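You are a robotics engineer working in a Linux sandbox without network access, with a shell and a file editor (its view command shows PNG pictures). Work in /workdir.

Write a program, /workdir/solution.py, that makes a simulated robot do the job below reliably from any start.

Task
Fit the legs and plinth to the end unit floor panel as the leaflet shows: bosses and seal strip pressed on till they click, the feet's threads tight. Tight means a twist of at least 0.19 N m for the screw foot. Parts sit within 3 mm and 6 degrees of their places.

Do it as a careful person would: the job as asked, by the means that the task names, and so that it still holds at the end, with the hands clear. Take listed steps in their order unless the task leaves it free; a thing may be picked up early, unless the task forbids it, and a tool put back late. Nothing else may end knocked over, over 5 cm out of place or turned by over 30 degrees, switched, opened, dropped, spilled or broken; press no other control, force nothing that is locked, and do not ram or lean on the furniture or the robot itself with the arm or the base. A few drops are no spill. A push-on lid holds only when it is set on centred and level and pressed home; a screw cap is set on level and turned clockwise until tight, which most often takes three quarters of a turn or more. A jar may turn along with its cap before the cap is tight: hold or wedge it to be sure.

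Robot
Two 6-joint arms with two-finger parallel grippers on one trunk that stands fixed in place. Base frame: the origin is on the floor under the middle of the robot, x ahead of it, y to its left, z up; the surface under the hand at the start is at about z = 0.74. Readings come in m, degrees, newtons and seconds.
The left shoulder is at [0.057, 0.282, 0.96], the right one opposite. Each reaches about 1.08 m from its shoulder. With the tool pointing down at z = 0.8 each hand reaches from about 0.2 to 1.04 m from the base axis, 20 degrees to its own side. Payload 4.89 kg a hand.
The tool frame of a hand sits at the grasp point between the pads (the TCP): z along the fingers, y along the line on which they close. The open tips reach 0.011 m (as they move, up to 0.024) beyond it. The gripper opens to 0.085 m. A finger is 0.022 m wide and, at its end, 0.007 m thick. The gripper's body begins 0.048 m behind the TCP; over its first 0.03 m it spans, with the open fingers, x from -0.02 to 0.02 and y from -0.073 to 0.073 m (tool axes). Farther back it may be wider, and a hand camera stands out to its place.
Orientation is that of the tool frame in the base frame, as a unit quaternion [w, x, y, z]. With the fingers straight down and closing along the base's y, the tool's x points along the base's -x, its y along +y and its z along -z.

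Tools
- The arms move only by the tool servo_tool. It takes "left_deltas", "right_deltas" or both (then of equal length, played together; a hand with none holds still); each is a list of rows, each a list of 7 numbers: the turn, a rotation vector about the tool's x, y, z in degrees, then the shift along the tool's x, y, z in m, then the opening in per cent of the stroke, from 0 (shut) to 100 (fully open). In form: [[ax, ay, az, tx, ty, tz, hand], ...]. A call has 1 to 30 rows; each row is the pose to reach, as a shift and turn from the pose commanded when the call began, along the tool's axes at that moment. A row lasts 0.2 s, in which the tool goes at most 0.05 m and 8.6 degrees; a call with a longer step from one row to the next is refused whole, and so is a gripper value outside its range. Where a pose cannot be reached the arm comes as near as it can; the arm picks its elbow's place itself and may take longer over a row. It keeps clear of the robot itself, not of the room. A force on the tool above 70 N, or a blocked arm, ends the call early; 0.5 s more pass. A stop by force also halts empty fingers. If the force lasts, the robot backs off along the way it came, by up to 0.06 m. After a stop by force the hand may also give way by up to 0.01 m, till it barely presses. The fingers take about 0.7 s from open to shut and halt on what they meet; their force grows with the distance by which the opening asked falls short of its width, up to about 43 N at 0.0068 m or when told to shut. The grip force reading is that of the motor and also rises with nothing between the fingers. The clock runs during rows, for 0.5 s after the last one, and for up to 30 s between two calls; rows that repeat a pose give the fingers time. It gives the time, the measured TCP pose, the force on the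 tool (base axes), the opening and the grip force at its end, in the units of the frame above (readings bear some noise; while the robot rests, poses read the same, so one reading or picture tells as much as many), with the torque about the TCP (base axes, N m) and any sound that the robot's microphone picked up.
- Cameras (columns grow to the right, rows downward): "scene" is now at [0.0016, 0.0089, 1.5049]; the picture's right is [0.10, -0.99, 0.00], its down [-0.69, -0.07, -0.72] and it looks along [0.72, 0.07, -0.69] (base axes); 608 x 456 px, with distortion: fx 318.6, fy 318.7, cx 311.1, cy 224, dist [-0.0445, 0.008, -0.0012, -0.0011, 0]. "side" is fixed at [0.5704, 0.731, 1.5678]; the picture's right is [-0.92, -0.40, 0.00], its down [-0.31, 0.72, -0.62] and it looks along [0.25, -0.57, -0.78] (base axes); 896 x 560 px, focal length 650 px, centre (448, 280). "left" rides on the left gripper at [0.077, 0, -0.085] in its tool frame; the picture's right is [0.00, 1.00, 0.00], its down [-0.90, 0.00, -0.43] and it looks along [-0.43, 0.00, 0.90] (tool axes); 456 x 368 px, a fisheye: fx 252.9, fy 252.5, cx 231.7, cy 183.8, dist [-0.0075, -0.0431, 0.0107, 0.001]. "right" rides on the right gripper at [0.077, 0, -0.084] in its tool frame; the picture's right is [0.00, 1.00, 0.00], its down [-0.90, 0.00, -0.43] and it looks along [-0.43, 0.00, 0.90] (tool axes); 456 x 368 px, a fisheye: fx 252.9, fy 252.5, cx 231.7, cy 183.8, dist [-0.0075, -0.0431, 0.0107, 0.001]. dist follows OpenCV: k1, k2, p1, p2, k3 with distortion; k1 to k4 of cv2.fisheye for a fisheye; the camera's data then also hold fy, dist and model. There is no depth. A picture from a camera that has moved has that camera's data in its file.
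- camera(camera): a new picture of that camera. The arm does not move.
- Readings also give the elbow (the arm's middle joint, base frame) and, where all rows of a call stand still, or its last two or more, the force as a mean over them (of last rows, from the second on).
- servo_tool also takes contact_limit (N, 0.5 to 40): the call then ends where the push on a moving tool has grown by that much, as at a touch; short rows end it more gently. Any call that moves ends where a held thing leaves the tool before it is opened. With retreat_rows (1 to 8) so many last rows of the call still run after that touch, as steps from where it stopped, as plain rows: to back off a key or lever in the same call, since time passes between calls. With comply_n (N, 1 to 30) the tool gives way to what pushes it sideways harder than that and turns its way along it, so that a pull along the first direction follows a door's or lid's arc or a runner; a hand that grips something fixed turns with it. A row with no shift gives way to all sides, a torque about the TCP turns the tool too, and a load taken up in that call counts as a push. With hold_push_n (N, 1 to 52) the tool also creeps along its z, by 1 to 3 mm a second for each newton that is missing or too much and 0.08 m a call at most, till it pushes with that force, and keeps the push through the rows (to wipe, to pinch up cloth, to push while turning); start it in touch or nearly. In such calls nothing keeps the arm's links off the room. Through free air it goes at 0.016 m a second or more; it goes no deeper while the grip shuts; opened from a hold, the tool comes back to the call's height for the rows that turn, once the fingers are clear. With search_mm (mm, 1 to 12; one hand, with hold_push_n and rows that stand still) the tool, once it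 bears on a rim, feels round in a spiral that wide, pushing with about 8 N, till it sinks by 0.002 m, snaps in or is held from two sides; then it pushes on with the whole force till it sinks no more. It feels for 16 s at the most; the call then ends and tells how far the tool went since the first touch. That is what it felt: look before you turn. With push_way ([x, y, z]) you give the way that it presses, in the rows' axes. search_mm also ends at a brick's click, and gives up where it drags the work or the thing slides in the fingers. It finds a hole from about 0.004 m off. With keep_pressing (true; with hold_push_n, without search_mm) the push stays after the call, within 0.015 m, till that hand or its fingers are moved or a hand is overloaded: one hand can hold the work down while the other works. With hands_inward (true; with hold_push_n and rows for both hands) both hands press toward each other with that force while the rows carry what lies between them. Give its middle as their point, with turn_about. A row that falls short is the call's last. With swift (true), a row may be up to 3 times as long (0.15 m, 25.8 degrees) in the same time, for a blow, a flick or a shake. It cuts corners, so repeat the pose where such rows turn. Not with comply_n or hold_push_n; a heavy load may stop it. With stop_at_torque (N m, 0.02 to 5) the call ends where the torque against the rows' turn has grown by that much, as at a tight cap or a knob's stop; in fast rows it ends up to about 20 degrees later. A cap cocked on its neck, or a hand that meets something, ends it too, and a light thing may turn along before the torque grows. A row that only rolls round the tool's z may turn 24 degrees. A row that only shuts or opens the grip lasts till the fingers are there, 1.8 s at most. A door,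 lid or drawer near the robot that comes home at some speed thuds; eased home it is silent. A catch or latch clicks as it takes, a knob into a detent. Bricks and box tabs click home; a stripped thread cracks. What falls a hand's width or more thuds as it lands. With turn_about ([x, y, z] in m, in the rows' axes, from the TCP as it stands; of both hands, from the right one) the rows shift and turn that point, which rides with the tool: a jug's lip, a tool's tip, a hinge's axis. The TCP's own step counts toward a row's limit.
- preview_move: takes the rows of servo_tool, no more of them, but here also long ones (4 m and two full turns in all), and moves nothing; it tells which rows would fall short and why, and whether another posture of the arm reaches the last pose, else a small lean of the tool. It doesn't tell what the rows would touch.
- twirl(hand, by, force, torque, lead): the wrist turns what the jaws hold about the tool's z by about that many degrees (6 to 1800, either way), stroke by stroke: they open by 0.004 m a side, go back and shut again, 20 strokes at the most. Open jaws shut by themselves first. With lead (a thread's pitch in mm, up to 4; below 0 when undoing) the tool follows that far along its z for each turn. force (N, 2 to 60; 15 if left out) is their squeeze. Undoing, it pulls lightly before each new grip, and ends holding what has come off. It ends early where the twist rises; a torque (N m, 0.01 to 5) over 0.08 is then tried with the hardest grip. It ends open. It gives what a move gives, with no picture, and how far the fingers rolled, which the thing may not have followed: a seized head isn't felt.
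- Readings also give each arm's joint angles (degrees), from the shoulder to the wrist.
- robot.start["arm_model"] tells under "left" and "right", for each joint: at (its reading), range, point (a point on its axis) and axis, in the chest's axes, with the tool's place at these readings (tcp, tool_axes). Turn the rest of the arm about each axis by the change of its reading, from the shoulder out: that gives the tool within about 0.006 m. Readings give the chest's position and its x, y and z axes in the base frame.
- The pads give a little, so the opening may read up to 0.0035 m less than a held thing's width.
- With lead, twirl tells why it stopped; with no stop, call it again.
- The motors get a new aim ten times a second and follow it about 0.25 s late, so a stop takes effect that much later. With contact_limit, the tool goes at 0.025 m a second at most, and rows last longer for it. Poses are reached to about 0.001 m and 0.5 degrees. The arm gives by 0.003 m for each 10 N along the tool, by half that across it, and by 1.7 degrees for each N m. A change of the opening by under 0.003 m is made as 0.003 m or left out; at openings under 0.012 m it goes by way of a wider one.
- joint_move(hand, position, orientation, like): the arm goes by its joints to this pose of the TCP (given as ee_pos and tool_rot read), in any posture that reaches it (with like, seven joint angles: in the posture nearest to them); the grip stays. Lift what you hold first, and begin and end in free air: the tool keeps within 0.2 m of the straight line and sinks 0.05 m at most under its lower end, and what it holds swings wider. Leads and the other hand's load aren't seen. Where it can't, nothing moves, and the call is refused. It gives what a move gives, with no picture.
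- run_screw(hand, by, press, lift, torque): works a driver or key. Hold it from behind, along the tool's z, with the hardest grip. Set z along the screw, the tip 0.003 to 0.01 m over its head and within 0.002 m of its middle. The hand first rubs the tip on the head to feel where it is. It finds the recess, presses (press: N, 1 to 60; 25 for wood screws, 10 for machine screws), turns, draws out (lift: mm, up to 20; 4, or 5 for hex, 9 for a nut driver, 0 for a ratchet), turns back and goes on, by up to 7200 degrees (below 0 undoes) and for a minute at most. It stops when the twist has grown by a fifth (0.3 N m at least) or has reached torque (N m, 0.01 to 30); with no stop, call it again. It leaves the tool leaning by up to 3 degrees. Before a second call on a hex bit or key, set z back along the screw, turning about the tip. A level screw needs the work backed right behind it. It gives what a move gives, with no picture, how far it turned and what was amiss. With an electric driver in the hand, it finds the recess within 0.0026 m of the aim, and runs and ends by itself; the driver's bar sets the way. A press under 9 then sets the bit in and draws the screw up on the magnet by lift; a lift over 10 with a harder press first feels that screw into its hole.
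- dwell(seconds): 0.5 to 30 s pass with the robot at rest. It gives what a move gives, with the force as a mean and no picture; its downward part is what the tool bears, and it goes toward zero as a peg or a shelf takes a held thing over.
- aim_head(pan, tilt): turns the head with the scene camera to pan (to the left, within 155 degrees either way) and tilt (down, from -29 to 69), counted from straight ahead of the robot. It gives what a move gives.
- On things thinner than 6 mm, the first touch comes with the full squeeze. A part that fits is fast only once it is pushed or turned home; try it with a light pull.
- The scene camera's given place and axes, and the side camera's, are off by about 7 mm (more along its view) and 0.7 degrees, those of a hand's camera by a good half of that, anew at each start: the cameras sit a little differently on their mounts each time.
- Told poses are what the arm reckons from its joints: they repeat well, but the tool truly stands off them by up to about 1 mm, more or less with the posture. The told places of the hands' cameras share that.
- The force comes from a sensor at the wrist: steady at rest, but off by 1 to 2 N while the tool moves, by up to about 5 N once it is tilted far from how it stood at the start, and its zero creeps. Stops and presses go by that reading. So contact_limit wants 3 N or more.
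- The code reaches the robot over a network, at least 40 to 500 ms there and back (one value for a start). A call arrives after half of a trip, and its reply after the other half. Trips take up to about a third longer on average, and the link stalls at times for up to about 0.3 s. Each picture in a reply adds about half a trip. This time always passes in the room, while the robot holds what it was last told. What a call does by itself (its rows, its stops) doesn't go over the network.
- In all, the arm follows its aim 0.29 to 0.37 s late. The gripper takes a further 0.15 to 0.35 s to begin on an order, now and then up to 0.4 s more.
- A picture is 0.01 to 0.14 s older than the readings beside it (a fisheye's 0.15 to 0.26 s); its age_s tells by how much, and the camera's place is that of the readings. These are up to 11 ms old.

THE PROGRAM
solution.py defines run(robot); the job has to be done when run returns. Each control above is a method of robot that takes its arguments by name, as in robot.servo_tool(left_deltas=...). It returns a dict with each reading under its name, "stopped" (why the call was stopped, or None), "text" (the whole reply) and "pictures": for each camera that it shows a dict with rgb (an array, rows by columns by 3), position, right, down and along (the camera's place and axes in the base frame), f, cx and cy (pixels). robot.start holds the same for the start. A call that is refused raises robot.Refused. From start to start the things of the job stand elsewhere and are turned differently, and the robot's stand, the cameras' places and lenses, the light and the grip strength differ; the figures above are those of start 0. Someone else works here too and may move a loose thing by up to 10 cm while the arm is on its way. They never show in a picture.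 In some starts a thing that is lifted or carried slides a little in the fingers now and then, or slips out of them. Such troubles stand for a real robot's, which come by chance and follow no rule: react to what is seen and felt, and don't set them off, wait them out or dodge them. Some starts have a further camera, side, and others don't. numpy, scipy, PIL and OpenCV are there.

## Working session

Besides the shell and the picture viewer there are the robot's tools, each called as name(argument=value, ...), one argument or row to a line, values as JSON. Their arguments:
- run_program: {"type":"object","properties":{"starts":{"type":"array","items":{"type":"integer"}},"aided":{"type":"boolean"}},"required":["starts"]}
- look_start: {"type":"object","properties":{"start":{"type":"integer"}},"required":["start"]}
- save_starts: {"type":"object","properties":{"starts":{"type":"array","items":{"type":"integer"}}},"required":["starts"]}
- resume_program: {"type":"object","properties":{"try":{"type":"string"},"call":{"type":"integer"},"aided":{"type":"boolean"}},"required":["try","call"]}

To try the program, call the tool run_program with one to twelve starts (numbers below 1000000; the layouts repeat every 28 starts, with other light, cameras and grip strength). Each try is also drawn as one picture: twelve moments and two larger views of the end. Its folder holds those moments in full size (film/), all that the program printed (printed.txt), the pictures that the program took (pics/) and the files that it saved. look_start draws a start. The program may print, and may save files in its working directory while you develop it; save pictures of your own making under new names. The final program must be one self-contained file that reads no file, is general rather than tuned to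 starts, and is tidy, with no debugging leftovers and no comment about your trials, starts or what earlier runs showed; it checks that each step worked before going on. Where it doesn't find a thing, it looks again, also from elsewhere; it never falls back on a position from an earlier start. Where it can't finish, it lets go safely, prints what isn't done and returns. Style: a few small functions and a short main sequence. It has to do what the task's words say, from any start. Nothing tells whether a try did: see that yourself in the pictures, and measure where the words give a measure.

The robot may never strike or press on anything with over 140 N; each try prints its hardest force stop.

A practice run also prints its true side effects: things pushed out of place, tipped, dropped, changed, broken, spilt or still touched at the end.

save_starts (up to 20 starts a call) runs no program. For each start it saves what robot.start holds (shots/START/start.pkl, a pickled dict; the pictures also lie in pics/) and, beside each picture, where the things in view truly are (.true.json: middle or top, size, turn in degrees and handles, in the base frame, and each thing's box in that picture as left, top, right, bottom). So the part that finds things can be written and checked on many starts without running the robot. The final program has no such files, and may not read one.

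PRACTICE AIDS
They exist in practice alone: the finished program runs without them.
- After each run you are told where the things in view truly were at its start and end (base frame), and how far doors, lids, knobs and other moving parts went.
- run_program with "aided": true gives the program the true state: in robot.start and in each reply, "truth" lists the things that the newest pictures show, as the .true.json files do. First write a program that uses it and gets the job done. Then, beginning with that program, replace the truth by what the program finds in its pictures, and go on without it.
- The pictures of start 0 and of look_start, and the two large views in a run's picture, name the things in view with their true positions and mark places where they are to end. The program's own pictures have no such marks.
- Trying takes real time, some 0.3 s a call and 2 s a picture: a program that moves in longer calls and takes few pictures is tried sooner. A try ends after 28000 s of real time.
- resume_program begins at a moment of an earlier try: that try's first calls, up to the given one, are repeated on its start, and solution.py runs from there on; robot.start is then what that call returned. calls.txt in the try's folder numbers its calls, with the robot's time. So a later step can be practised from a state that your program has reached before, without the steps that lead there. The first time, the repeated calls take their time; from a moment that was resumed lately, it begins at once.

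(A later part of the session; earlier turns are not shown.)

```bash
cd /workdir; cat src/d_view.py src/d_w_search.py
```

```text
# ---------------------------------------------------------------- pictures and fitting shapes to them

class View:
    """A picture, where it was taken, and what stood in its way."""

    def __init__(self, picture, mount, blockers=()):
        self.lens, self.mount, self.blockers = picture, mount, list(blockers)
        self.told = shift(*picture["position"])
        axes = np.column_stack([picture["right"], picture["down"], picture["along"]])
        self.told[:3, :3] = Rotation.from_matrix(axes).as_matrix()
        self.rgb = cv2.GaussianBlur(np.asarray(picture["rgb"], np.float32), (0, 0), 0.7)
        log = np.log(self.rgb + 4)
        tone = np.dstack([log[..., 0] - log[..., 1], log[..., 2] - log[..., 1], log[..., 1]])
        green = np.array([-0.06, -0.24, 4.95])
        for width in (0.12, 0.06, 0.04):
            table = (np.hypot(tone[..., 0] - green[0], (tone[..., 1] - green[1]) / 1.5) < width) & (tone[..., 2] > 3.8)
            if table.sum() > 1500:
                green = np.median(tone[table], axis=0)
        self.tone = tone - green
        self.open_pixels = None

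    @property
    def pose(self):
        return self.told @ self.mount

    def pixels(self, local):
        """Columns and rows of points given in the camera's own frame."""
        lens, k = self.lens, self.lens.get("dist", np.zeros(5))
        x, y, z = local.T
        if lens.get("model") == "fisheye":
            r = np.hypot(x, y) + 1e-12
            t = np.minimum(np.arctan2(r, z), 1.3)
            scale = t * (1 + t * t * (k[0] + t * t * (k[1] + t * t * (k[2] + t * t * k[3])))) / r
            u, v = x * scale, y * scale
        else:
            x, y = np.clip([x, y] / np.maximum(z, 1e-3), -1.6, 1.6)
            r2 = x * x + y * y
            scale = 1 + r2 * (k[0] + r2 * (k[1] + r2 * k[4]))
            u = x * scale + 2 * k[2] * x * y + k[3] * (r2 + 2 * x * x)
            v = y * scale + 2 * k[3] * x * y + k[2] * (r2 + 2 * y * y)
        return np.c_[lens["f"] * u + lens["cx"], lens.get("fy", lens["f"]) * v + lens["cy"]]

    def project(self, points):
        return self.pixels(apply(inv(self.pose), points))

    def inside(self, uv, border=4):
        rows, columns = self.rgb.shape[:2]
        ok = ((uv > border) & (uv < np.array([columns, rows]) - 1 - border)).all(1)
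        if self.lens.get("model") == "fisheye":
            ok &= np.hypot(uv[:, 0] - self.lens["cx"], uv[:, 1] - self.lens["cy"]) < 0.95 * self.lens["f"]
        return ok

    def pixel_index(self, points):
        """Each point's index in the flattened picture; -1 if it is outside or behind the hand."""
        rows, columns = self.rgb.shape[:2]
        if self.open_pixels is None:
            blocked = np.zeros((rows, columns), np.uint8)
            for solid in self.blockers:
                corners = apply(inv(self.pose), lattice([solid], 0.01))
                cv2.fillConvexPoly(blocked, cv2.convexHull(self.pixels(corners).round().astype(np.int32)), 1)
            self.open_pixels = cv2.dilate(blocked, np.ones((7, 7), np.uint8)).ravel() == 0
        uv = self.project(points)
        index = np.where(self.inside(uv), uv[:, 1].round() * columns + uv[:, 0].round(), -1).astype(np.int32)
        return np.where(self.open_pixels[index], index, -1)

    def sample(self, image, uv):
        uv = uv.astype(np.float32)
        return cv2.remap(image, uv[..., 0], uv[..., 1], cv2.INTER_CUBIC, borderMode=cv2.BORDER_REPLICATE)

    def contour(self, shape, pose, others=()):
        """The visible edge points of a shape (in its own frame), their pixels and their normals in the picture."""
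        eye = self.pose[:3, 3]
        local_eye = apply(inv(pose), eye)
        points, along = outline(shape.drawn, local_eye, shape.step)
        keep = ~hidden(shape.solids, local_eye, points, -0.0002)
        world = apply(pose, points[keep])
        uv = self.project(world)
        tangent = unit(self.project(world + 1e-4 * along[keep] @ pose[:3, :3].T) - uv)
        ok = self.inside(uv) & ~hidden(self.blockers + list(others), eye, world, 0.0005)
        return points[keep][ok], uv[ok], tangent[ok] @ np.array([[0, 1], [-1, 0]])

    def edges(self, uv, normals, reach):
        """How far along each normal the best edge lies (pixels), and how clear it is (0 to 1)."""
        s = np.arange(-reach - 1, reach + 1.01, 0.5)
        across = uv[:, None] + s[None, :, None] * normals[:, None]
        side = normals[:, None, ::-1] * np.array([1, -1])
        line = sum(self.sample(self.rgb, across + k * side) for k in (-1, 0, 1)) / 3
        slope = np.linalg.norm(line[:, 2:] - line[:, :-2], axis=2)
        left, mid, right = slope[:, :-2], slope[:, 1:-1], slope[:, 2:]
        s, rows = s[2:-2], np.arange(len(uv))
        clear = mid / (mid + 2 + 0.06 * line[:, 2:-2].mean(2)) * ((mid >= left) & (mid > right))
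        best = np.argmax(clear * np.exp(-0.5 * (s / reach) ** 2), axis=1)
        a, b, c = left[rows, best], mid[rows, best], right[rows, best]
        return s[best] + np.clip(0.25 * (a - c) / (a - 2 * b + c - 1e-6), -0.25, 0.25), clear[rows, best]


def adjust(shape, views, model, spread, reaches, others=()):
    """Least squares on edges. model(x, view) gives the shape's pose as that view's camera would have to be shown it;
    spread is how far each x may be from zero. Returns x and the share of the outline that lies on clear edges."""
    spread = np.asarray(spread, float)
    x, support = np.zeros(len(spread)), 0.0
    for reach in reaches:
        rows, errors, weights = [], [], []
        for view in views:
            points, uv, normals = view.contour(shape, model(x, view), others)
            if len(points) < 6:
                continue
            error, clear = view.edges(uv, normals, reach)
            moved = [view.project(apply(model(x + d, view), points)) - uv for d in np.diag(spread * 1e-3)]
            rows.append(np.column_stack([(m * normals).sum(1) * 1e3 for m in moved]))
            errors.append(error)
            weights.append(clear)
        if not rows:
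            return x, 0.0
        J, error, clear = np.vstack(rows), np.concatenate(errors), np.concatenate(weights)
        step = np.zeros(len(x))
        for width in (reach, 0.5 * reach, 0.3 * reach, 0.3 * reach):
            w = clear ** 2 / (1 + ((error - J @ step) / width) ** 2) ** 2
            step = np.linalg.solve(J.T @ (w[:, None] * J) + np.eye(len(x)), J.T @ (w * error) - x / spread)
        x = x + step * spread
        support = np.mean(np.minimum(clear / 0.5, 1) * np.exp(-0.5 * ((error - J @ step) / 0.8) ** 2))
    return x, support


def fit(shape, pose, views, spread, frame=None, reaches=(6, 4, 3, 2, 2), others=()):
    """Refines a pose; spread bounds its shifts and turns along the axes of frame (the base's, at the pose's origin)."""
    frame = shift(*pose[:3, 3]) if frame is None else frame
    rest = inv(frame) @ pose
    x, support = adjust(shape, views, lambda x, view: frame @ nudge(x) @ rest, spread, reaches, others)
    return frame @ nudge(x) @ rest, support


def calibrate(views, panel):
    """Finds how one hand's camera really sits on its mount, from its views of the panel."""
    mount = views[0].mount

    def model(x, view):
        return view.pose @ inv(view.told @ mount @ nudge(x[:6])) @ panel @ nudge(x[6:])

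    spread = [0.003] * 3 + [0.4] * 3 + [0.005, 0.005, 0.0003, 0.02, 0.02, 2]
    x, support = adjust(PANEL, views, model, spread, (10, 8, 6, 4, 3, 2, 2))
    return mount @ nudge(x[:6]), panel @ nudge(x[6:]), support


# ---------------------------------------------------------------- finding parts

VOXEL = 0.005


def likeness(tone, colour):
    """How well colours (from View.tone) match a colour, 0 to 1."""
    red, blue, darkest, brightest = colour
    width = {ORANGE: 0.17, BLUE: 0.2}.get(colour, 0.055) + 0.03 * np.clip(-tone[..., 2], 0, 3)
    off = np.hypot(tone[..., 0] - red, tone[..., 1] - blue) / width
    beyond = np.maximum(np.maximum(darkest - tone[..., 2], tone[..., 2] - brightest), 0) / 0.15
    return np.exp(-0.5 * (np.maximum(off - 1, 0) ** 2 + beyond ** 2))


class Volume:
    """The space over a patch of the table, with the colour that each view sees through each voxel."""

    def __init__(self, views, low, high):
        self.origin = np.array([*low, TABLE + VOXEL / 2])
        axes = [np.arange(a, b, VOXEL) for a, b in zip(self.origin, [*high, TABLE + 0.155])]
        grid = np.stack(np.meshgrid(*axes, indexing="ij"), -1)
        self.size, self.points, self.views = grid.shape[:3], grid.reshape(-1, 3), views
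        self.index = [view.pixel_index(self.points) for view in views]
        self.seen = sum((i >= 0).astype(np.float32) for i in self.index)
        self.vacant = np.ones(len(self.points), bool)

    def remove(self, part, margin=0.004):
        corners = apply(part.pose, part.shape.points)
        near = ((self.points > corners.min(0) - margin) & (self.points < corners.max(0) + margin)).all(1)
        self.vacant[near] &= distance(part.solids, self.points[near]) > margin

    def filled(self, colour):
        """For each voxel, how well the views agree that it has the colour."""
        total = sum(np.append(likeness(view.tone, colour).ravel(), 0)[i] for view, i in zip(self.views, self.index))
        return (self.vacant * (total / np.maximum(self.seen, 1.5)) ** 3).reshape(self.size).astype(np.float32)


def resting_poses(shape, usual):
    """The poses in which a part can lie over the origin, on the table or on something as thick as the panel."""
    poses = []
    for axis, angle in shape.rests[:shape.usual if usual else None]:
        lying = turn(axis, angle) @ shift(*-shape.middle)
        lying = shift(z=TABLE - apply(lying, shape.points)[:, 2].min()) @ lying
        period = shape.period if angle % 180 == 0 else 360
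        floors = [0] if usual or shape in (PANEL, BOARD) else [0, THICKNESS]
        if shape is BOSS and angle == 0:
            floors = [THICKNESS - 0.011]
        if shape is BOARD:
            floors = [0.006]
        turns = np.arange(0, period or 1, 5 if np.ptp(shape.points) > 0.2 else 15)
        poses += [shift(z=floor) @ turn(Z, way) @ lying for floor in floors for way in turns]
    return poses


def guesses(shape, volume, usual, count):
    """The likeliest poses by colour alone: the part's inside has its colour, and the space around it has not."""
    filled = volume.filled(shape.colour)
    pad = int(np.ptp(shape.points, axis=0).max() / VOXEL) + 4
    padded = np.pad(filled, ((pad, pad), (pad, pad), (0, 0)))
    poses, scores = resting_poses(shape, usual), []
    for pose in poses:
        means = []
        for points in (shape.inside, shape.around):
            cells = np.round((apply(pose, points) - volume.origin[2] * Z) / VOXEL).astype(int)
            cells = cells[(cells[:, 2] >= 0) & (cells[:, 2] < filled.shape[2])] + [pad, pad, 0]
            means.append(sum(padded[i:i + filled.shape[0], j:j + filled.shape[1], k] for i, j, k in cells) / len(cells))
        scores.append(means[0] - 0.8 * means[1])
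    scores = np.array(scores)
    best = scores.max(0)
    peaks = np.argwhere((best == ndimage.maximum_filter(best, 5)) & (best > 0.08))
    found = []
    for i, j in sorted(peaks, key=lambda p: -best[tuple(p)])[:count]:
        nearby = scores[:, max(i - 2, 0):i + 3, max(j - 2, 0):j + 3]
        chosen = []
        for k in np.argsort(-nearby.max((1, 2))):
            alike = [c for c in chosen if abs(tilt(poses[c]) - tilt(poses[k])) < 1]
            if len(alike) < 2 and all(differ(shape, poses[k], poses[c]) for c in alike):
                chosen.append(k)
                offset = np.add(np.unravel_index(nearby[k].argmax(), nearby[k].shape), [max(i - 2, 0), max(j - 2, 0)])
                found.append(shift(*(volume.origin[:2] + VOXEL * offset)) @ poses[k])
    return found


def differ(shape, a, b):
    axes = [2] if shape.period == 0 else [0, 2]
    return abs(a[2, 3] - b[2, 3]) > 0.01 or min(a[:3, i] @ b[:3, i] for i in axes) < 0.93


def colour_support(shape, pose, views, others=()):
    """The share of the part's picture that has the part's colour."""
    points, shares = apply(pose, shape.inside), []
    for view in views:
        index = view.pixel_index(points[~hidden(others, view.pose[:3, 3], points)])
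        shares.append(likeness(view.tone.reshape(-1, 3)[index[index >= 0]], shape.colour))
    shares = np.concatenate(shares)
    return shares.mean() if len(shares) > 5 else 0.0


def silhouette(shape, pose, eye, others):
    """Points on a part's silhouette as seen from the eye, and the way out of it at each."""
    solids = placed(pose, shape.solids)
    points, along = outline(solids, eye, 2 * shape.step)
    out = unit(np.cross(points - eye, along))
    a, b = (hidden(solids, eye, 2 * (points + side * out) - eye) for side in (0.0005, -0.0005))
    keep = (a != b) & ~hidden(others, eye, points)
    return points[keep], out[keep] * np.where(a[keep], -1, 1)[:, None]


def align(shape, pose, views, others=()):
    """Slides and turns a resting part till its silhouette bounds its colour best."""
    maps = [np.append(cv2.blur(likeness(view.tone, shape.colour), (3, 3)).ravel(), np.nan) for view in views]
    size = np.ptp(shape.points)
    for step in (0.01, 0.006, 0.003, 0.0015)[0 if size > 0.2 else 2:]:
        middle = shift(*apply(pose, shape.middle))
        tries = np.array([middle @ shift(x * step, y * step) @ turn(Z, np.degrees(2 * a * step / size)) @ inv(middle)
                          for x, y, a in itertools.product((0, -2, -1, 1, 2), repeat=3)])
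        score = np.zeros(len(tries))
        for view, image in zip(views, maps):
            points, out = silhouette(shape, pose, view.pose[:3, 3], others)
            pairs = np.vstack([points - 0.7 * step * out, points + 0.7 * step * out])
            moved = pairs @ tries[:, :3, :3].transpose(0, 2, 1) + tries[:, None, :3, 3]
            seen = image[view.pixel_index(moved.reshape(-1, 3))].reshape(len(tries), 2, len(points))
            score += np.nansum(seen[:, 0] - seen[:, 1], axis=1)
        pose = tries[score.argmax()] @ pose
    return pose


def settle(shape, pose, views, others=(), reaches=(6, 4, 3, 2, 2)):
    """Fits a resting part to the views; returns its pose and a score from 0 to 1."""
    spread = [0.004, 0.004, 0.0003, 0.05, 0.05, 8]
    pose, support = fit(shape, pose, views, spread, shift(*apply(pose, shape.middle)), reaches, others)
    return pose, support * colour_support(shape, pose, views, others)


def best_views(views, pose, shape, count):
    points = apply(pose, shape.points[::5])
    worth = [np.mean(v.pixel_index(points) >= 0) / np.linalg.norm(v.pose[:3, 3] - points.mean(0)) for v in views]
    return [views[i] for i in np.argsort(worth)[::-1][:count] if worth[i] > 0]


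def overlap(a, b):
    return any(distance(p.solids, apply(q.pose, q.shape.points)).min() < -0.004 for p, q in ((a, b), (b, a)))


def facing(shape, pose, views):
    """Of a pose and its half turn, the one whose marks are where the pictures show edges."""
    marks = Shape(shape.name, shape.solids, shape.colour, step=0.002)
    marks.drawn = shape.marks

    def evidence(T):
        contours = [(view, *view.contour(marks, T)[1:]) for view in views]
        return sum((view.edges(uv, normals, 2)[1] - 0.25).sum() for view, uv, normals in contours if len(uv))

    return max((pose, pose @ turn(Z, 180)), key=evidence)


def discover(volume, wanted, known, usual=True):
    """The wanted parts ({shape: count}) that the volume's views show, besides the known ones."""
    pool, found, others = [], [], solids_of(known)
    for part in known:
        volume.remove(part)
    for shape, count in wanted.items():
        for guess in guesses(shape, volume, usual, count + 4) if count else ():
            views = best_views(volume.views, guess, shape, 4)
            if views and colour_support(shape, guess, views, others) > 0.3:
                pose, score = settle(shape, align(shape, guess, views, others) if shape.period else guess, views, others)
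                pool.append((score, Part(shape, pose), views))
    for score, part, views in sorted(pool, key=lambda entry: -entry[0]):
        lacking = wanted[part.shape] > sum(p.shape is part.shape for p in found)
        if score > 0.33 and lacking and not any(overlap(part, p) for p in known + found):
            if part.shape in (PANEL, BOARD):
                pose = align(part.shape, facing(part.shape, part.pose, views), views, others)
                part.pose, score = settle(part.shape, pose, views, others)
            part.score = score
            found.append(part)
    return found
```

```bash
cd /workdir; cat src/e_room.py src/f_arm.py src/g_cell.py
```

```text
# ---------------------------------------------------------------- the room

class Room:
    """Solids to keep clear of. Height over the table counts fivefold, as it is known well."""

    def __init__(self, solids):
        self.solids = solids
        self.centres = np.array([s.pose[:3, 3] for s in solids])
        self.extents = np.array([np.abs(s.pose[:3, :3]) @ s.half for s in solids])

    def gap(self, points, care=0.08):
        lo, hi = points.min(0) - care, points.max(0) + care
        near = ((self.centres + self.extents > lo) & (self.centres - self.extents < hi)).all(1)
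        over_table = 5 * (points[:, 2].min() - TABLE)
        return min(care, over_table, distance(list(itertools.compress(self.solids, near)), points).min())


# ---------------------------------------------------------------- the arms

UPPER_ARM, FOREARM, INSET, WRIST, TOOL = 0.425, 0.392, 0.134, 0.1, 0.242
LONGEST = UPPER_ARM + FOREARM - 0.006
HAND_POINTS = {}


class Trouble(Exception):
    """A step did not work."""


def hand_points(opening):
    key = round(opening / 0.002)
    if key not in HAND_POINTS:
        solids = hand_solids(key * 0.002) + CAMERA_SOLIDS
        points = lattice(solids, 0.011)
        HAND_POINTS[key] = points[distance(solids, points) > -0.002]
    return HAND_POINTS[key]


def eased(count):
    """Shares of the way that start and end gently."""
    t = np.arange(1, count + 1) / count
    return 0.5 * t + 0.5 * t * t * (3 - 2 * t)


class Arm:
    """One arm with its hand and camera. A posture is: the heading of the arm's plane, the reach and height of the
    wrist in that plane, and the wrist's pitch, swing and roll."""

    def __init__(self, robot, name, readings):
        self.robot, self.name, self.readings = robot, name, readings
        self.side = 1 if name == "left" else -1
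        self.shoulder = np.array(readings["chest position"]) + robot.start["arm_model"][name]["point"][0]
        self.mount = np.eye(4)
        self.asked = STROKE

    @property
    def pose(self):
        T = shift(*self.readings[self.name + "_ee_pos"])
        T[:3, :3] = Rotation.from_quat(np.roll(self.readings[self.name + "_tool_rot"], -1)).as_matrix()
        return T

    @property
    def opening(self):
        return min(self.readings[self.name + "_gripper_width"], STROKE)

    @property
    def force(self):
        return np.array(self.readings[self.name + "_contact_force"])

    def posture(self, T):
        z = T[:3, 2]
        w = T[:3, 3] - TOOL * z - self.shoulder
        way = np.arctan2(w[1], w[0]) + self.side * np.arcsin(min(1, INSET / np.hypot(w[0], w[1])))
        ahead, across = np.array([np.cos(way), np.sin(way), 0]), np.array([-np.sin(way), np.cos(way), 0])
        a = unit(np.cross(z, across))
        p = w - WRIST * a
        pitch, roll = np.arctan2(a[2], a @ ahead), np.arctan2(-np.cross(z, a) @ T[:3, 0], -a @ T[:3, 0])
        return np.array([np.degrees(way), p @ ahead, p[2], *np.degrees([pitch, np.arcsin(z @ across), roll])])

    def pose_at(self, q):
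        wrist = shift(*self.shoulder) @ turn(Z, q[0]) @ shift(q[1], -self.side * INSET, q[2]) @ turn(Y, -q[3])
        return wrist @ shift(WRIST) @ turn(X, q[4]) @ DOWN @ turn(Z, q[5]) @ shift(z=TOOL)

    def slack(self, T):
        """How far the pose lies within the arm's reach, in m; below zero it is out of reach."""
        q = self.posture(T)
        return min(LONGEST - np.hypot(q[1], q[2]), q[1] - 0.2, (168 - abs(q[5])) / 500, (65 - abs(q[4])) / 500)

    def link_points(self, T):
        """Points on the axes of the forearm and of the wrist's housings."""
        q = self.posture(T)
        plane = shift(*self.shoulder) @ turn(Z, q[0])
        span = min(np.hypot(q[1], q[2]), LONGEST)
        rise = np.arctan2(q[2], q[1]) + np.arccos((UPPER_ARM ** 2 + span ** 2 - FOREARM ** 2) / (2 * UPPER_ARM * span))
        elbow, end, cap, p = apply(plane, [[UPPER_ARM * np.cos(rise), 0, UPPER_ARM * np.sin(rise)], [q[1], 0, q[2]],
                                           [q[1], self.side * 0.02, q[2]], [q[1], -self.side * INSET, q[2]]])
        w = T[:3, 3] - TOOL * T[:3, 2]
        links = [(elbow, end, 12), (cap, p, 6), (p - 0.3 * (w - p), w, 5), (w - 0.03 * T[:3, 2], w + 0.05 * T[:3, 2], 3)]
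        return np.vstack([np.linspace(*link) for link in links])

    def clearance(self, T, opening, room, load=None):
        """The least gap between the room and the arm, its hand and the points of its load (tool frame)."""
        points = hand_points(opening) if load is None else np.vstack([hand_points(opening), load])
        return min(room.gap(apply(T, points)), room.gap(self.link_points(T)) - 0.047)

    def call(self, control, **arguments):
        reply = getattr(self.robot, control)(**arguments)
        self.readings.update(reply)
        return reply

    def play(self, poses, opening=None, **options):
        """Runs through poses, a row each, with the fingers at an opening (m)."""
        self.asked = self.asked if opening is None else float(np.clip(opening, 0, STROKE))
        while True:
            rows = []
            for T in poses[:30]:
                v = as_vector(inv(self.pose) @ T)
                if np.linalg.norm(v[3:]) > 170:
                    break
                rows.append([*map(float, v[3:]), *map(float, v[:3]), 100 * self.asked / STROKE])
            reply = self.call("servo_tool", **{self.name + "_deltas": rows}, **options)
            poses = poses[len(rows):]
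            if not poses or reply["stopped"]:
                return reply

    def straight(self, goal, step=0.02):
        start = self.pose
        v = as_vector(inv(start) @ goal)
        count = int(1.3 * max(np.linalg.norm(v[:3]) / step, np.linalg.norm(v[3:]) / 6)) + 1
        return [start @ nudge(v * t) for t in eased(count)]

    def line(self, goal, opening=None, step=0.02, **options):
        return self.play(self.straight(goal, step), opening, **options)

    def fingers(self, opening):
        return self.play([self.pose], opening)

    def sweep(self, postures):
        """Poses along a chain of postures, spaced as rows."""
        chain = np.vstack([np.linspace(a, b, 12, endpoint=False) for a, b in zip(postures, postures[1:])] + [postures[-1]])
        poses = [self.pose_at(q) for q in chain]
        steps = np.array([as_vector(inv(a) @ b) for a, b in zip(poses, poses[1:])])
        time = np.r_[0, np.cumsum(np.maximum(np.linalg.norm(steps[:, :3], axis=1) / 0.047,
                                             np.linalg.norm(steps[:, 3:], axis=1) / 8.1) + 1e-6)]
        marks = time[-1] * eased(int(1.27 * time[-1]) + 1)
        return [self.pose_at([np.interp(t, time, column) for column in chain.T]) for t in marks]

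    def route(self, goal, opening, room, load=None):
        """Rows that lead to the goal clear of the room: directly, or by way of raised postures."""
        ends = [self.posture(self.pose), self.posture(goal)]
        gaps = [self.clearance(T, opening, room, load) for T in (self.pose, goal)]

        def raised(q, height, back):
            height = max(q[2], min(q[2] + height, 0.45))
            return np.r_[q[0], min(q[1] - back, np.sqrt(max(LONGEST, np.hypot(*q[1:3])) ** 2 - height ** 2)), height, q[3:]]

        def margin(poses):
            worst = 1.0
            for a, b in zip([self.pose] + poses, poses):
                for T in (a @ nudge(as_vector(inv(a) @ b) / 2), b):
                    away = [np.linalg.norm(T[:3, 3] - end[:3, 3]) for end in (self.pose, goal)]
                    wanted = min([0.02] + [0.7 * gap - 0.001 + 0.15 * d for gap, d in zip(gaps, away)])
                    worst = min(worst, self.clearance(T, opening, room, load) - wanted)
                    if worst < 0:
                        return worst
            return worst

        lifts = sorted(itertools.product((0, 0.05, 0.1, 0.17, 0.25), (0, 0.05, 0.1, 0.17, 0.25), (0, 0.06, 0.15)),
                       key=lambda c: c[0] + c[1] + 4 * c[2])
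        for first, last, back in lifts:
            poses = self.sweep([ends[0], raised(ends[0], first, back), raised(ends[1], last, back), ends[1]])
            if margin(poses) >= 0:
                return poses
        raise Trouble("no clear way for the %s arm" % self.name)

    def travel(self, goal, room, opening=None, load=None):
        width = self.opening if opening is None else max(opening, self.opening)
        reply = self.play(self.route(goal, width, room, load), opening)
        if np.linalg.norm(self.pose[:3, 3] - goal[:3, 3]) > 0.01:
            raise Trouble("the %s arm was stopped: %s" % (self.name, reply["stopped"]))

    def look(self):
        picture = self.robot.camera(camera=self.name)["pictures"][self.name]
        return View(picture, self.mount, placed(self.pose, hand_solids(self.opening)))


def aimed(eye, target, way=None):
    """The tool pose that puts the hand's camera at the eye, with the target in the free part of its picture."""
    along = unit(np.asarray(target, float) - eye)
    way = heading(along) if way is None else way
    right = unit(np.cross(turn(Z, way)[:3, 0] + 0.5 * Z, along))
    camera = shift(*eye)
    camera[:3, :3] = np.column_stack([right, np.cross(along, right), along])
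    return camera @ turn(X, -8) @ inv(CAMERA)


# ---------------------------------------------------------------- the workplace

def furniture(board):
    """What stands fixed around the board's stand: a higher bench on the left, and the leaflets behind."""
    at = shift(*board[:2, 3], TABLE)
    leaflets = placed(shift(0.053) @ turn(Y, 30), [box(0, 0.05, 0.05, 0.49, 0, 0.31)]) + placed(
        shift(0.04) @ turn(Y, 20), [box(0, 0.1, -0.8, 0.05, 0, 0.2)]) + [box(0.085, 0.4, -0.8, 0.05, 0, 0.28)]
    bench = [box(-0.46, 0.5, 0.52, 1.2, -0.1, 0.14), box(-0.14, 0.5, 0.59, 1.2, 0.14, 0.19), box(0.17, 0.5, 0.52, 1.2, 0.14, 0.35)]
    return placed(at, leaflets + bench)


class Cell:
    """The arms, and what is known of the things on the table."""

    def __init__(self, robot):
        self.readings = dict(robot.start)
        self.arms = [Arm(robot, name, self.readings) for name in ("left", "right")]
        self.parts, self.clutter = [], None
        self.furniture = [box(0.52, 1.5, -1, 1, 0.6, 0.895), box(1.1, 1.5, -1, 1, 0.6, 1.02)]

    def all(self, shape):
        return [part for part in self.parts if part.shape is shape]

    @property
    def panel(self):
        return self.all(PANEL)[0]

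    def others(self, *ignored):
        return solids_of(part for part in self.parts if part not in ignored)

    def room(self, *ignored):
        return Room(self.furniture + self.others(*ignored))

    def rest(self, arm):
        goal = shift(0.45, arm.side * 0.42, 1.05) @ DOWN
        if np.linalg.norm(arm.pose[:3, 3] - goal[:3, 3]) > 0.02:
            arm.travel(goal, self.room())

    def make_way(self, arm):
        self.rest(self.arms[self.arms[0] is arm])

    def look_from(self, arm, eye, target, way=None):
        goal = aimed(np.array(eye), (*target, TABLE + 0.02), way)
        for _ in range(30):
            if arm.slack(goal) < 0.003:
                goal = shift(*0.01 * unit(arm.shoulder - goal[:3, 3])[:2]) @ goal
        self.make_way(arm)
        arm.travel(goal, self.room(), STROKE)
        return arm.look()


def survey(cell):
    """Looks the table over with both hands, calibrates their cameras on the panel and finds the parts."""
    views = {arm: [cell.look_from(arm, (0.64, 0.15 * arm.side, 1.14), (0.78, 0.15 * arm.side), 0)]
             for arm in cell.arms[::-1]}
    found = discover(Volume(sum(views.values(), []), (0.6, -0.3), (1.0, 0.4)), {PANEL: 1}, [])
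    if not found:
        raise Trouble("the floor panel was not found")
    panel = found[0]
    y = panel.pose[1, 3]
    for arm in cell.arms:
        s = arm.side
        for eye, target, way in (((0.58, y + 0.29 * s, 1.1), (0.72, y + 0.27 * s), 0),
                                 ((0.8, y + 0.27 * s, 1.08), (0.88, y + 0.2 * s), -30),
                                 ((0.94, y + 0.17 * s, 1.06), (0.93, y + 0.16 * s), -130),
                                 ((0.72, y + 0.2 * s, 1.02), (0.78, y + 0.03 * s), -75),
                                 ((0.68, y - 0.03 * s, 1.02), (0.8, y + 0.1 * s), 45)):
            views[arm].append(cell.look_from(arm, eye, target, way * s))
        arm.mount, panel.pose, _ = calibrate(views[arm], panel.pose)
        for view in views[arm]:
            view.mount = arm.mount
    views = sum(views.values(), [])
    panel.pose = settle(PANEL, panel.pose, views)[0]
    cell.parts = [panel]
    volume = Volume(views, (0.595, y - 0.5), (1.03, y + 0.44))
    for group in ([BOARD], [TUBE, FOOT, BOSS, RING], [STRIP, GRILLE]):
        cell.parts += discover(volume, {shape: KIT[shape] for shape in group}, cell.parts)
    cell.furniture = furniture(cell.all(BOARD)[0].pose)
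```

```bash
cd /workdir; cat src/h_plan.py src/i_skills.py; cat ex5.py ex6.py ex7.py
```

```text
# ---------------------------------------------------------------- choosing grips

# pose: the tool in the part's frame; width: of the part there; spare: how much wider the fingers come in
Grip = namedtuple("Grip", "pose width spare cost")
Move = namedtuple("Move", "cost arm part grip start goal")


def pinches(width, low, top, leans, spare=0.018, at=np.eye(4), cost=0.0):
    """Grips across y that reach down to the height low; what the pads cover below top is centred on the z axis."""
    tip = tip_reach(width)
    for lean in leans:
        tool = DOWN @ turn(Y, lean)
        pad = apply(tool, lattice([box(-0.011, 0.011, 0, 0, tip - 0.037, tip)], 0.002))
        rise = low - pad[:, 2].min()
        pose = at @ shift(-pad[pad[:, 2] + rise < top, 0].mean(), 0, rise) @ tool
        yield Grip(pose, width, spare, cost + (lean / 30) ** 2 + 0.3 * (lean > 0))


def grips(shape):
    leans = (0, -10, 10, -20, 20, -30, 30, -40, 40, -50, 50, 60)
    if shape is BOSS:
        return [*pinches(0.0414, 0.008, 0.0315, leans[:-1])]
    if shape is TUBE:
        return [*pinches(0.0326, 0.1, 0.13, leans)]
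    if shape is FOOT:
        return [*pinches(0.0554, 0.026, 0.0415, leans)]
    if shape is RING:
        return [grip for way in (0, 15, -15, 30, -30, 45, -45) for half in (0, 180)
                for grip in pinches(0.0412, 0.0015, 0.0135, leans, 0.014, turn(Z, way + half), abs(way) / 100)]
    if shape is GRILLE:
        return [*pinches(0.022, 0.02, 0.04, leans, at=turn(Z, 90))]
    if shape is STRIP:
        return [grip for y in (0, 0.03, -0.03, 0.06, -0.06)
                for grip in pinches(0.021, 0.0015, 0.012, leans[:-3], at=shift(y=y) @ turn(Z, 90), cost=abs(y) * 15)]
    return [Grip(shift(0, 0, 0.128) @ turn(Z, half) @ DOWN @ turn(Y, lean) @ shift(z=-0.003), 0.063, -0.014,
                 abs(lean) / 30 + half / 100)
            for half, sign in ((0, -1), (180, 1)) for lean in sign * np.array([20, 30, 40, 50])]


def alike(shape, pose):
    """The poses that look and fit the same."""
    return [pose @ turn(Z, way) for way in range(0, 360, shape.period or 15)]


def takes(part):
    """(cost, pose): how a part may be taken. The light grille and strip tip over a little to suit the fingers."""
    about = shift(z=0.03 if part.shape is GRILLE else 0.006)
    tips = (0, 8, -8, 15, -15) if part.shape is GRILLE else (0,)
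    return [(abs(tip) / 5, pose @ about @ turn(Y, tip) @ inv(about)) for pose in alike(part.shape, part.pose) for tip in tips]


# How far a part is lifted off its place, and how far it goes down into its seat.
LIFT = {BOSS: 0.03, TUBE: 0.04, FOOT: 0.035, RING: 0.03, BOARD: 0.035, GRILLE: 0.03, STRIP: 0.03}
ENTRY = {BOSS: 0.011, TUBE: 0.028, FOOT: 0.032, RING: 0.022, BOARD: 0.024, GRILLE: 0.05, STRIP: 0.01}
BACK_OFF = 0.055


def stance(arm, grip, poses, rise, room, limit):
    """The cheapest of the poses at which the arm can take or leave a part with this grip: (cost, pose)."""
    ranked = []
    for cost, pose in poses:
        tool = pose @ grip.pose
        stops = [tool, shift(z=rise) @ tool, tool @ shift(z=-BACK_OFF)]
        slack = min(arm.slack(T) for T in stops)
        if slack > 0.002:
            q = arm.posture(tool)
            ranked.append((cost + 0.5 * (q[5] / 180) ** 2 + (q[4] / 90) ** 2 + 30 * max(0, 0.02 - slack), pose, stops))
    best = limit, None
    for cost, pose, stops in sorted(ranked, key=lambda entry: entry[0]):
        gap = 1.0
        for T in stops:
            if gap > 0.002 and cost + 200 * max(0, 0.012 - gap) < best[0]:
                gap = min(gap, arm.clearance(T, min(grip.width + grip.spare, STROKE), room))
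        cost += 200 * max(0, 0.012 - gap)
        if gap > 0.002 and cost < best[0]:
            best = cost, pose
    return best


def best_move(cell, parts, goals, arms=None, limit=20.0):
    """The cheapest way to bring one of the parts to one of the goals with a single grip, or None."""
    shape, best = parts[0].shape, None
    goals = [(0, pose) for goal in goals for pose in alike(shape, goal)]
    for grip, arm in itertools.product(sorted(grips(shape), key=lambda g: g.cost), arms or cell.arms):
        for part in parts:
            room = cell.room(part)
            first, start = stance(arm, grip, takes(part), LIFT[shape], room, limit - grip.cost)
            if start is not None:
                last, goal = stance(arm, grip, goals, ENTRY[shape] + 0.015, room, limit - grip.cost - first)
                if goal is not None:
                    limit = grip.cost + first + last
                    best = Move(limit, arm, part, grip, start, goal)
    return best


def seats(shape):
    """Where the parts of a kind belong, in the panel's frame."""
    heights = {BOSS: 0, TUBE: 0.005, RING: 0.032, FOOT: 0.1025}
    if shape in heights:
        return [shift(x, y, heights[shape]) for x, y in LEGS[:KIT[shape]]]
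    return [shift(0.0915, 0, {BOARD: 0, GRILLE: 0.09, STRIP: 0.13}[shape])]


# ---------------------------------------------------------------- taking, carrying and letting go

class Hold:
    """A part in a hand."""

    def __init__(self, arm, part, grip, pose):
        self.arm, self.part, self.grip = arm, part, grip
        self.offset = inv(arm.pose) @ pose

    @property
    def pose(self):
        return self.arm.pose @ self.offset

    def tool_for(self, pose):
        return pose @ inv(self.offset)

    def down(self):
        """Straight down, in the tool's axes."""
        return list(map(float, -self.arm.pose[2, :3]))


def pick(cell, move):
    arm, part, grip = move.arm, move.part, move.grip
    tool = move.start @ grip.pose
    cell.make_way(arm)
    arm.travel(tool @ shift(z=-BACK_OFF), cell.room(), grip.width + grip.spare)
    pose, score = settle(part.shape, part.pose, [arm.look()], cell.others(part))
    log("pick", part.shape.name, arm.name, "score", score, "moved", 1000 * (pose - part.pose)[:3, 3], "at", pose[:3, 3])
    tool = pose @ inv(part.pose) @ tool
    part.pose = pose
    arm.line(tool @ shift(z=-0.8 * BACK_OFF))
    arm.line(tool, contact_limit=8)
    arm.fingers(STROKE if grip.spare < 0 else 0)
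    hold = Hold(arm, part, grip, tool @ inv(grip.pose))
    log("  width", arm.opening, "off", 1000 * as_vector(inv(tool) @ arm.pose)[:3], arm.force)
    arm.line(shift(z=LIFT[part.shape]) @ arm.pose, step=0.01)
    log("  lifted", arm.opening, arm.force)
    return hold


def carry(cell, hold, pose):
    load = apply(hold.offset, hold.part.shape.points)
    hold.arm.travel(hold.tool_for(pose), cell.room(hold.part), load=load)


def inspect(cell, hold):
    """Takes a picture and finds how the part really sits in the fingers."""
    view = hold.arm.look()
    tool = hold.arm.pose
    pose, score = fit(hold.part.shape, hold.pose, [view], [0.004, 0.0005, 0.004, 1, 5, 1], tool, (8, 6, 4, 3, 2, 2))
    log("  held", score, as_vector(inv(tool) @ pose @ inv(hold.pose) @ tool) * [1e3, 1e3, 1e3, 1, 1, 1])
    hold.offset = inv(tool) @ pose
    hold.part.pose = pose
    return view


def let_go(cell, hold):
    arm = hold.arm
    hold.part.pose = hold.pose
    arm.fingers(hold.grip.width + hold.grip.spare)
    arm.line(arm.pose @ shift(z=-BACK_OFF))


def fit_one(cell, shape, seat, force):
    loose=[p for p in cell.all(shape) if not p.fitted]
    move=best_move(cell,loose,[cell.panel.pose@seat]); rel=inv(cell.panel.pose)@move.goal
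    hold=pick(cell,move); arm=hold.arm
    carry(cell,hold,shift(z=ENTRY[shape]+0.012)@move.goal)
    view=inspect(cell,hold)
    P,s=settle(PANEL,cell.panel.pose,[view],cell.others(cell.panel))
    log('  panel',s,as_vector(inv(cell.panel.pose)@P)*[1e3,1e3,1e3,1,1,1])
    goal=P@rel
    arm.line(hold.tool_for(shift(z=ENTRY[shape]+0.003)@goal))
    def where(t): log('  ',t,(hold.pose[:3,3]-goal[:3,3])*1000,'F',arm.force,'w',arm.opening)
    where('above')
    arm.line(hold.tool_for(shift(z=-0.003)@goal),contact_limit=6); where('touch')
    if hold.pose[2,3]-goal[2,3]>ENTRY[shape]-0.004:
        arm.play([arm.pose]*3,hold_push_n=force,search_mm=3,push_way=hold.down()); where('search')
    else:
        arm.play([arm.pose]*8,hold_push_n=force,push_way=hold.down()); where('push')
    let_go(cell,hold); hold.part.pose=cell.panel.pose@seat; hold.part.fitted=True
    v=arm.look(); p,s=fit(shape,hold.part.pose,[v],[.003,.003,.003,2,2,1],others=cell.others(hold.part)); log('  after',s,as_vector(inv(hold.part.pose)@p)*[1e3,1e3,1e3,1,1,1])
def run(robot):
    cell,resumed=restore(robot)
    if not resumed:
        survey(cell); save(cell,'survey')
        print([(p.shape.name[-5:],round(p.score,2)) for p in cell.parts], os.getcwd(), os.path.exists('/workdir/NOTES.md'))
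    for shape,f in ((BOSS,30),(TUBE,15)):
        for s in sorted(seats(shape),key=lambda s:-np.linalg.norm((cell.panel.pose@s)[:2,3]-cell.arms[0].shoulder[:2])):
            fit_one(cell,shape,s,f)
        save(cell,shape.name)
def mm(T): return as_vector(T)*[1e3,1e3,1e3,1,1,1]
def ring(cell, seat):
    shape=RING
    tube=min(cell.all(TUBE),key=lambda t:np.linalg.norm((t.pose-cell.panel.pose@seat)[:2,3]))
    loose=[p for p in cell.all(shape) if not p.fitted]
    move=best_move(cell,loose,[shift(z=0.08)@cell.panel.pose@seat])
    hold=pick(cell,move); arm=hold.arm
    carry(cell,hold,shift(z=0.103+0.012)@cell.panel.pose@seat)
    view=inspect(cell,hold)
    P,s=fit(TUBE,tube.pose,[view],[.002,.002,.0005,.7,.7,.01],others=cell.others(tube))
    log('  tube',s,mm(inv(tube.pose)@P))
    top=shift(*apply(P,[0,0,.13]))@shift(*-cell.panel.pose[:3,3])@cell.panel.pose
    arm.line(hold.tool_for(shift(z=0.003)@top))
    def where(t): log('  ',t,(hold.pose[:3,3]-top[:3,3])*1000,'F',arm.force,'w',arm.opening)
    where('above')
    arm.line(hold.tool_for(shift(z=-0.06)@top),contact_limit=5); where('touch')
    if hold.pose[2,3]-top[2,3]>-0.004:
        arm.play([arm.pose]*3,hold_push_n=8,search_mm=3,push_way=hold.down()); where('search')
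    arm.look()
    hold.part.pose=cell.panel.pose@seat; hold.part.fitted=True
    arm.fingers(0.05); arm.line(shift(z=0.07)@arm.pose)
    v=arm.look(); p,s=fit(shape,hold.part.pose,[v],[.001,.001,.003,1,1,8],others=cell.others(hold.part)); log('  after',s,mm(inv(hold.part.pose)@p))
def run(robot):
    cell,resumed=restore(robot)
    for t in cell.all(TUBE): t.pose=shift(z=0.002)@t.pose
    cell.all(BOARD)[0].pose=shift(.983,-.1495,.746); cell.furniture=furniture(cell.all(BOARD)[0].pose)
    for s in seats(RING): ring(cell,s)
    save(cell,'rings')
    move=best_move(cell,cell.all(BOARD),[cell.panel.pose@seats(BOARD)[0]]); log(move.cost,move.arm.name,mm(move.grip.pose))
    hold=pick(cell,move); arm=hold.arm
    inspect(cell,hold); arm.robot.camera(camera='side'); log(arm.call('dwell',seconds=2)['text'])
    inspect(cell,hold)
    save(cell,'board up')
def run(robot):
    cell,resumed=restore(robot)
    R=cell.readings; arm=cell.arms[1]
    def st(t): log(t,'t',R['time_s'],'D',1000*(inv(edge)@arm.pose)[2,3],'w',R[arm.name+'_gripper_width'],'F',arm.force,'T',np.array(R[arm.name+'_torque']))
    board=cell.all(BOARD)[0]; cell.furniture=furniture(board.pose)
    for half,lean,back in ((0,-25,0.004),(0,-25,0.007),(0,-42,0.0),(0,-42,0.004),(180,42,0.0)):
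        G=shift(-0.006,0,0.14)@turn(Z,half)@DOWN@turn(Y,lean)
        if half: log(arm.slack(board.pose@G@shift(z=0.02)),arm.posture(board.pose@G))
        arm.travel(board.pose@G@shift(z=-0.045), cell.room(), 0.054)
        board.pose, score = settle(BOARD, board.pose, [arm.look()], cell.others(board))
        edge=board.pose@G; log('==',half,lean,back,score,board.pose[:3,3])
        arm.line(edge@shift(z=0.026),contact_limit=4); st('in')
        if back: arm.line(arm.pose@shift(z=-back))
        arm.fingers(0.085); st('85')
        hold=Hold(arm,board,None,board.pose); p0=arm.pose
        arm.line(shift(z=0.01)@p0,step=0.01); st('up')
        arm.play([arm.pose]*15); st('wait')
        if arm.opening<0.07:
            inspect(cell,hold)
        arm.line(p0)
        arm.fingers(0.05); arm.line(arm.pose@shift(z=-0.06))
```

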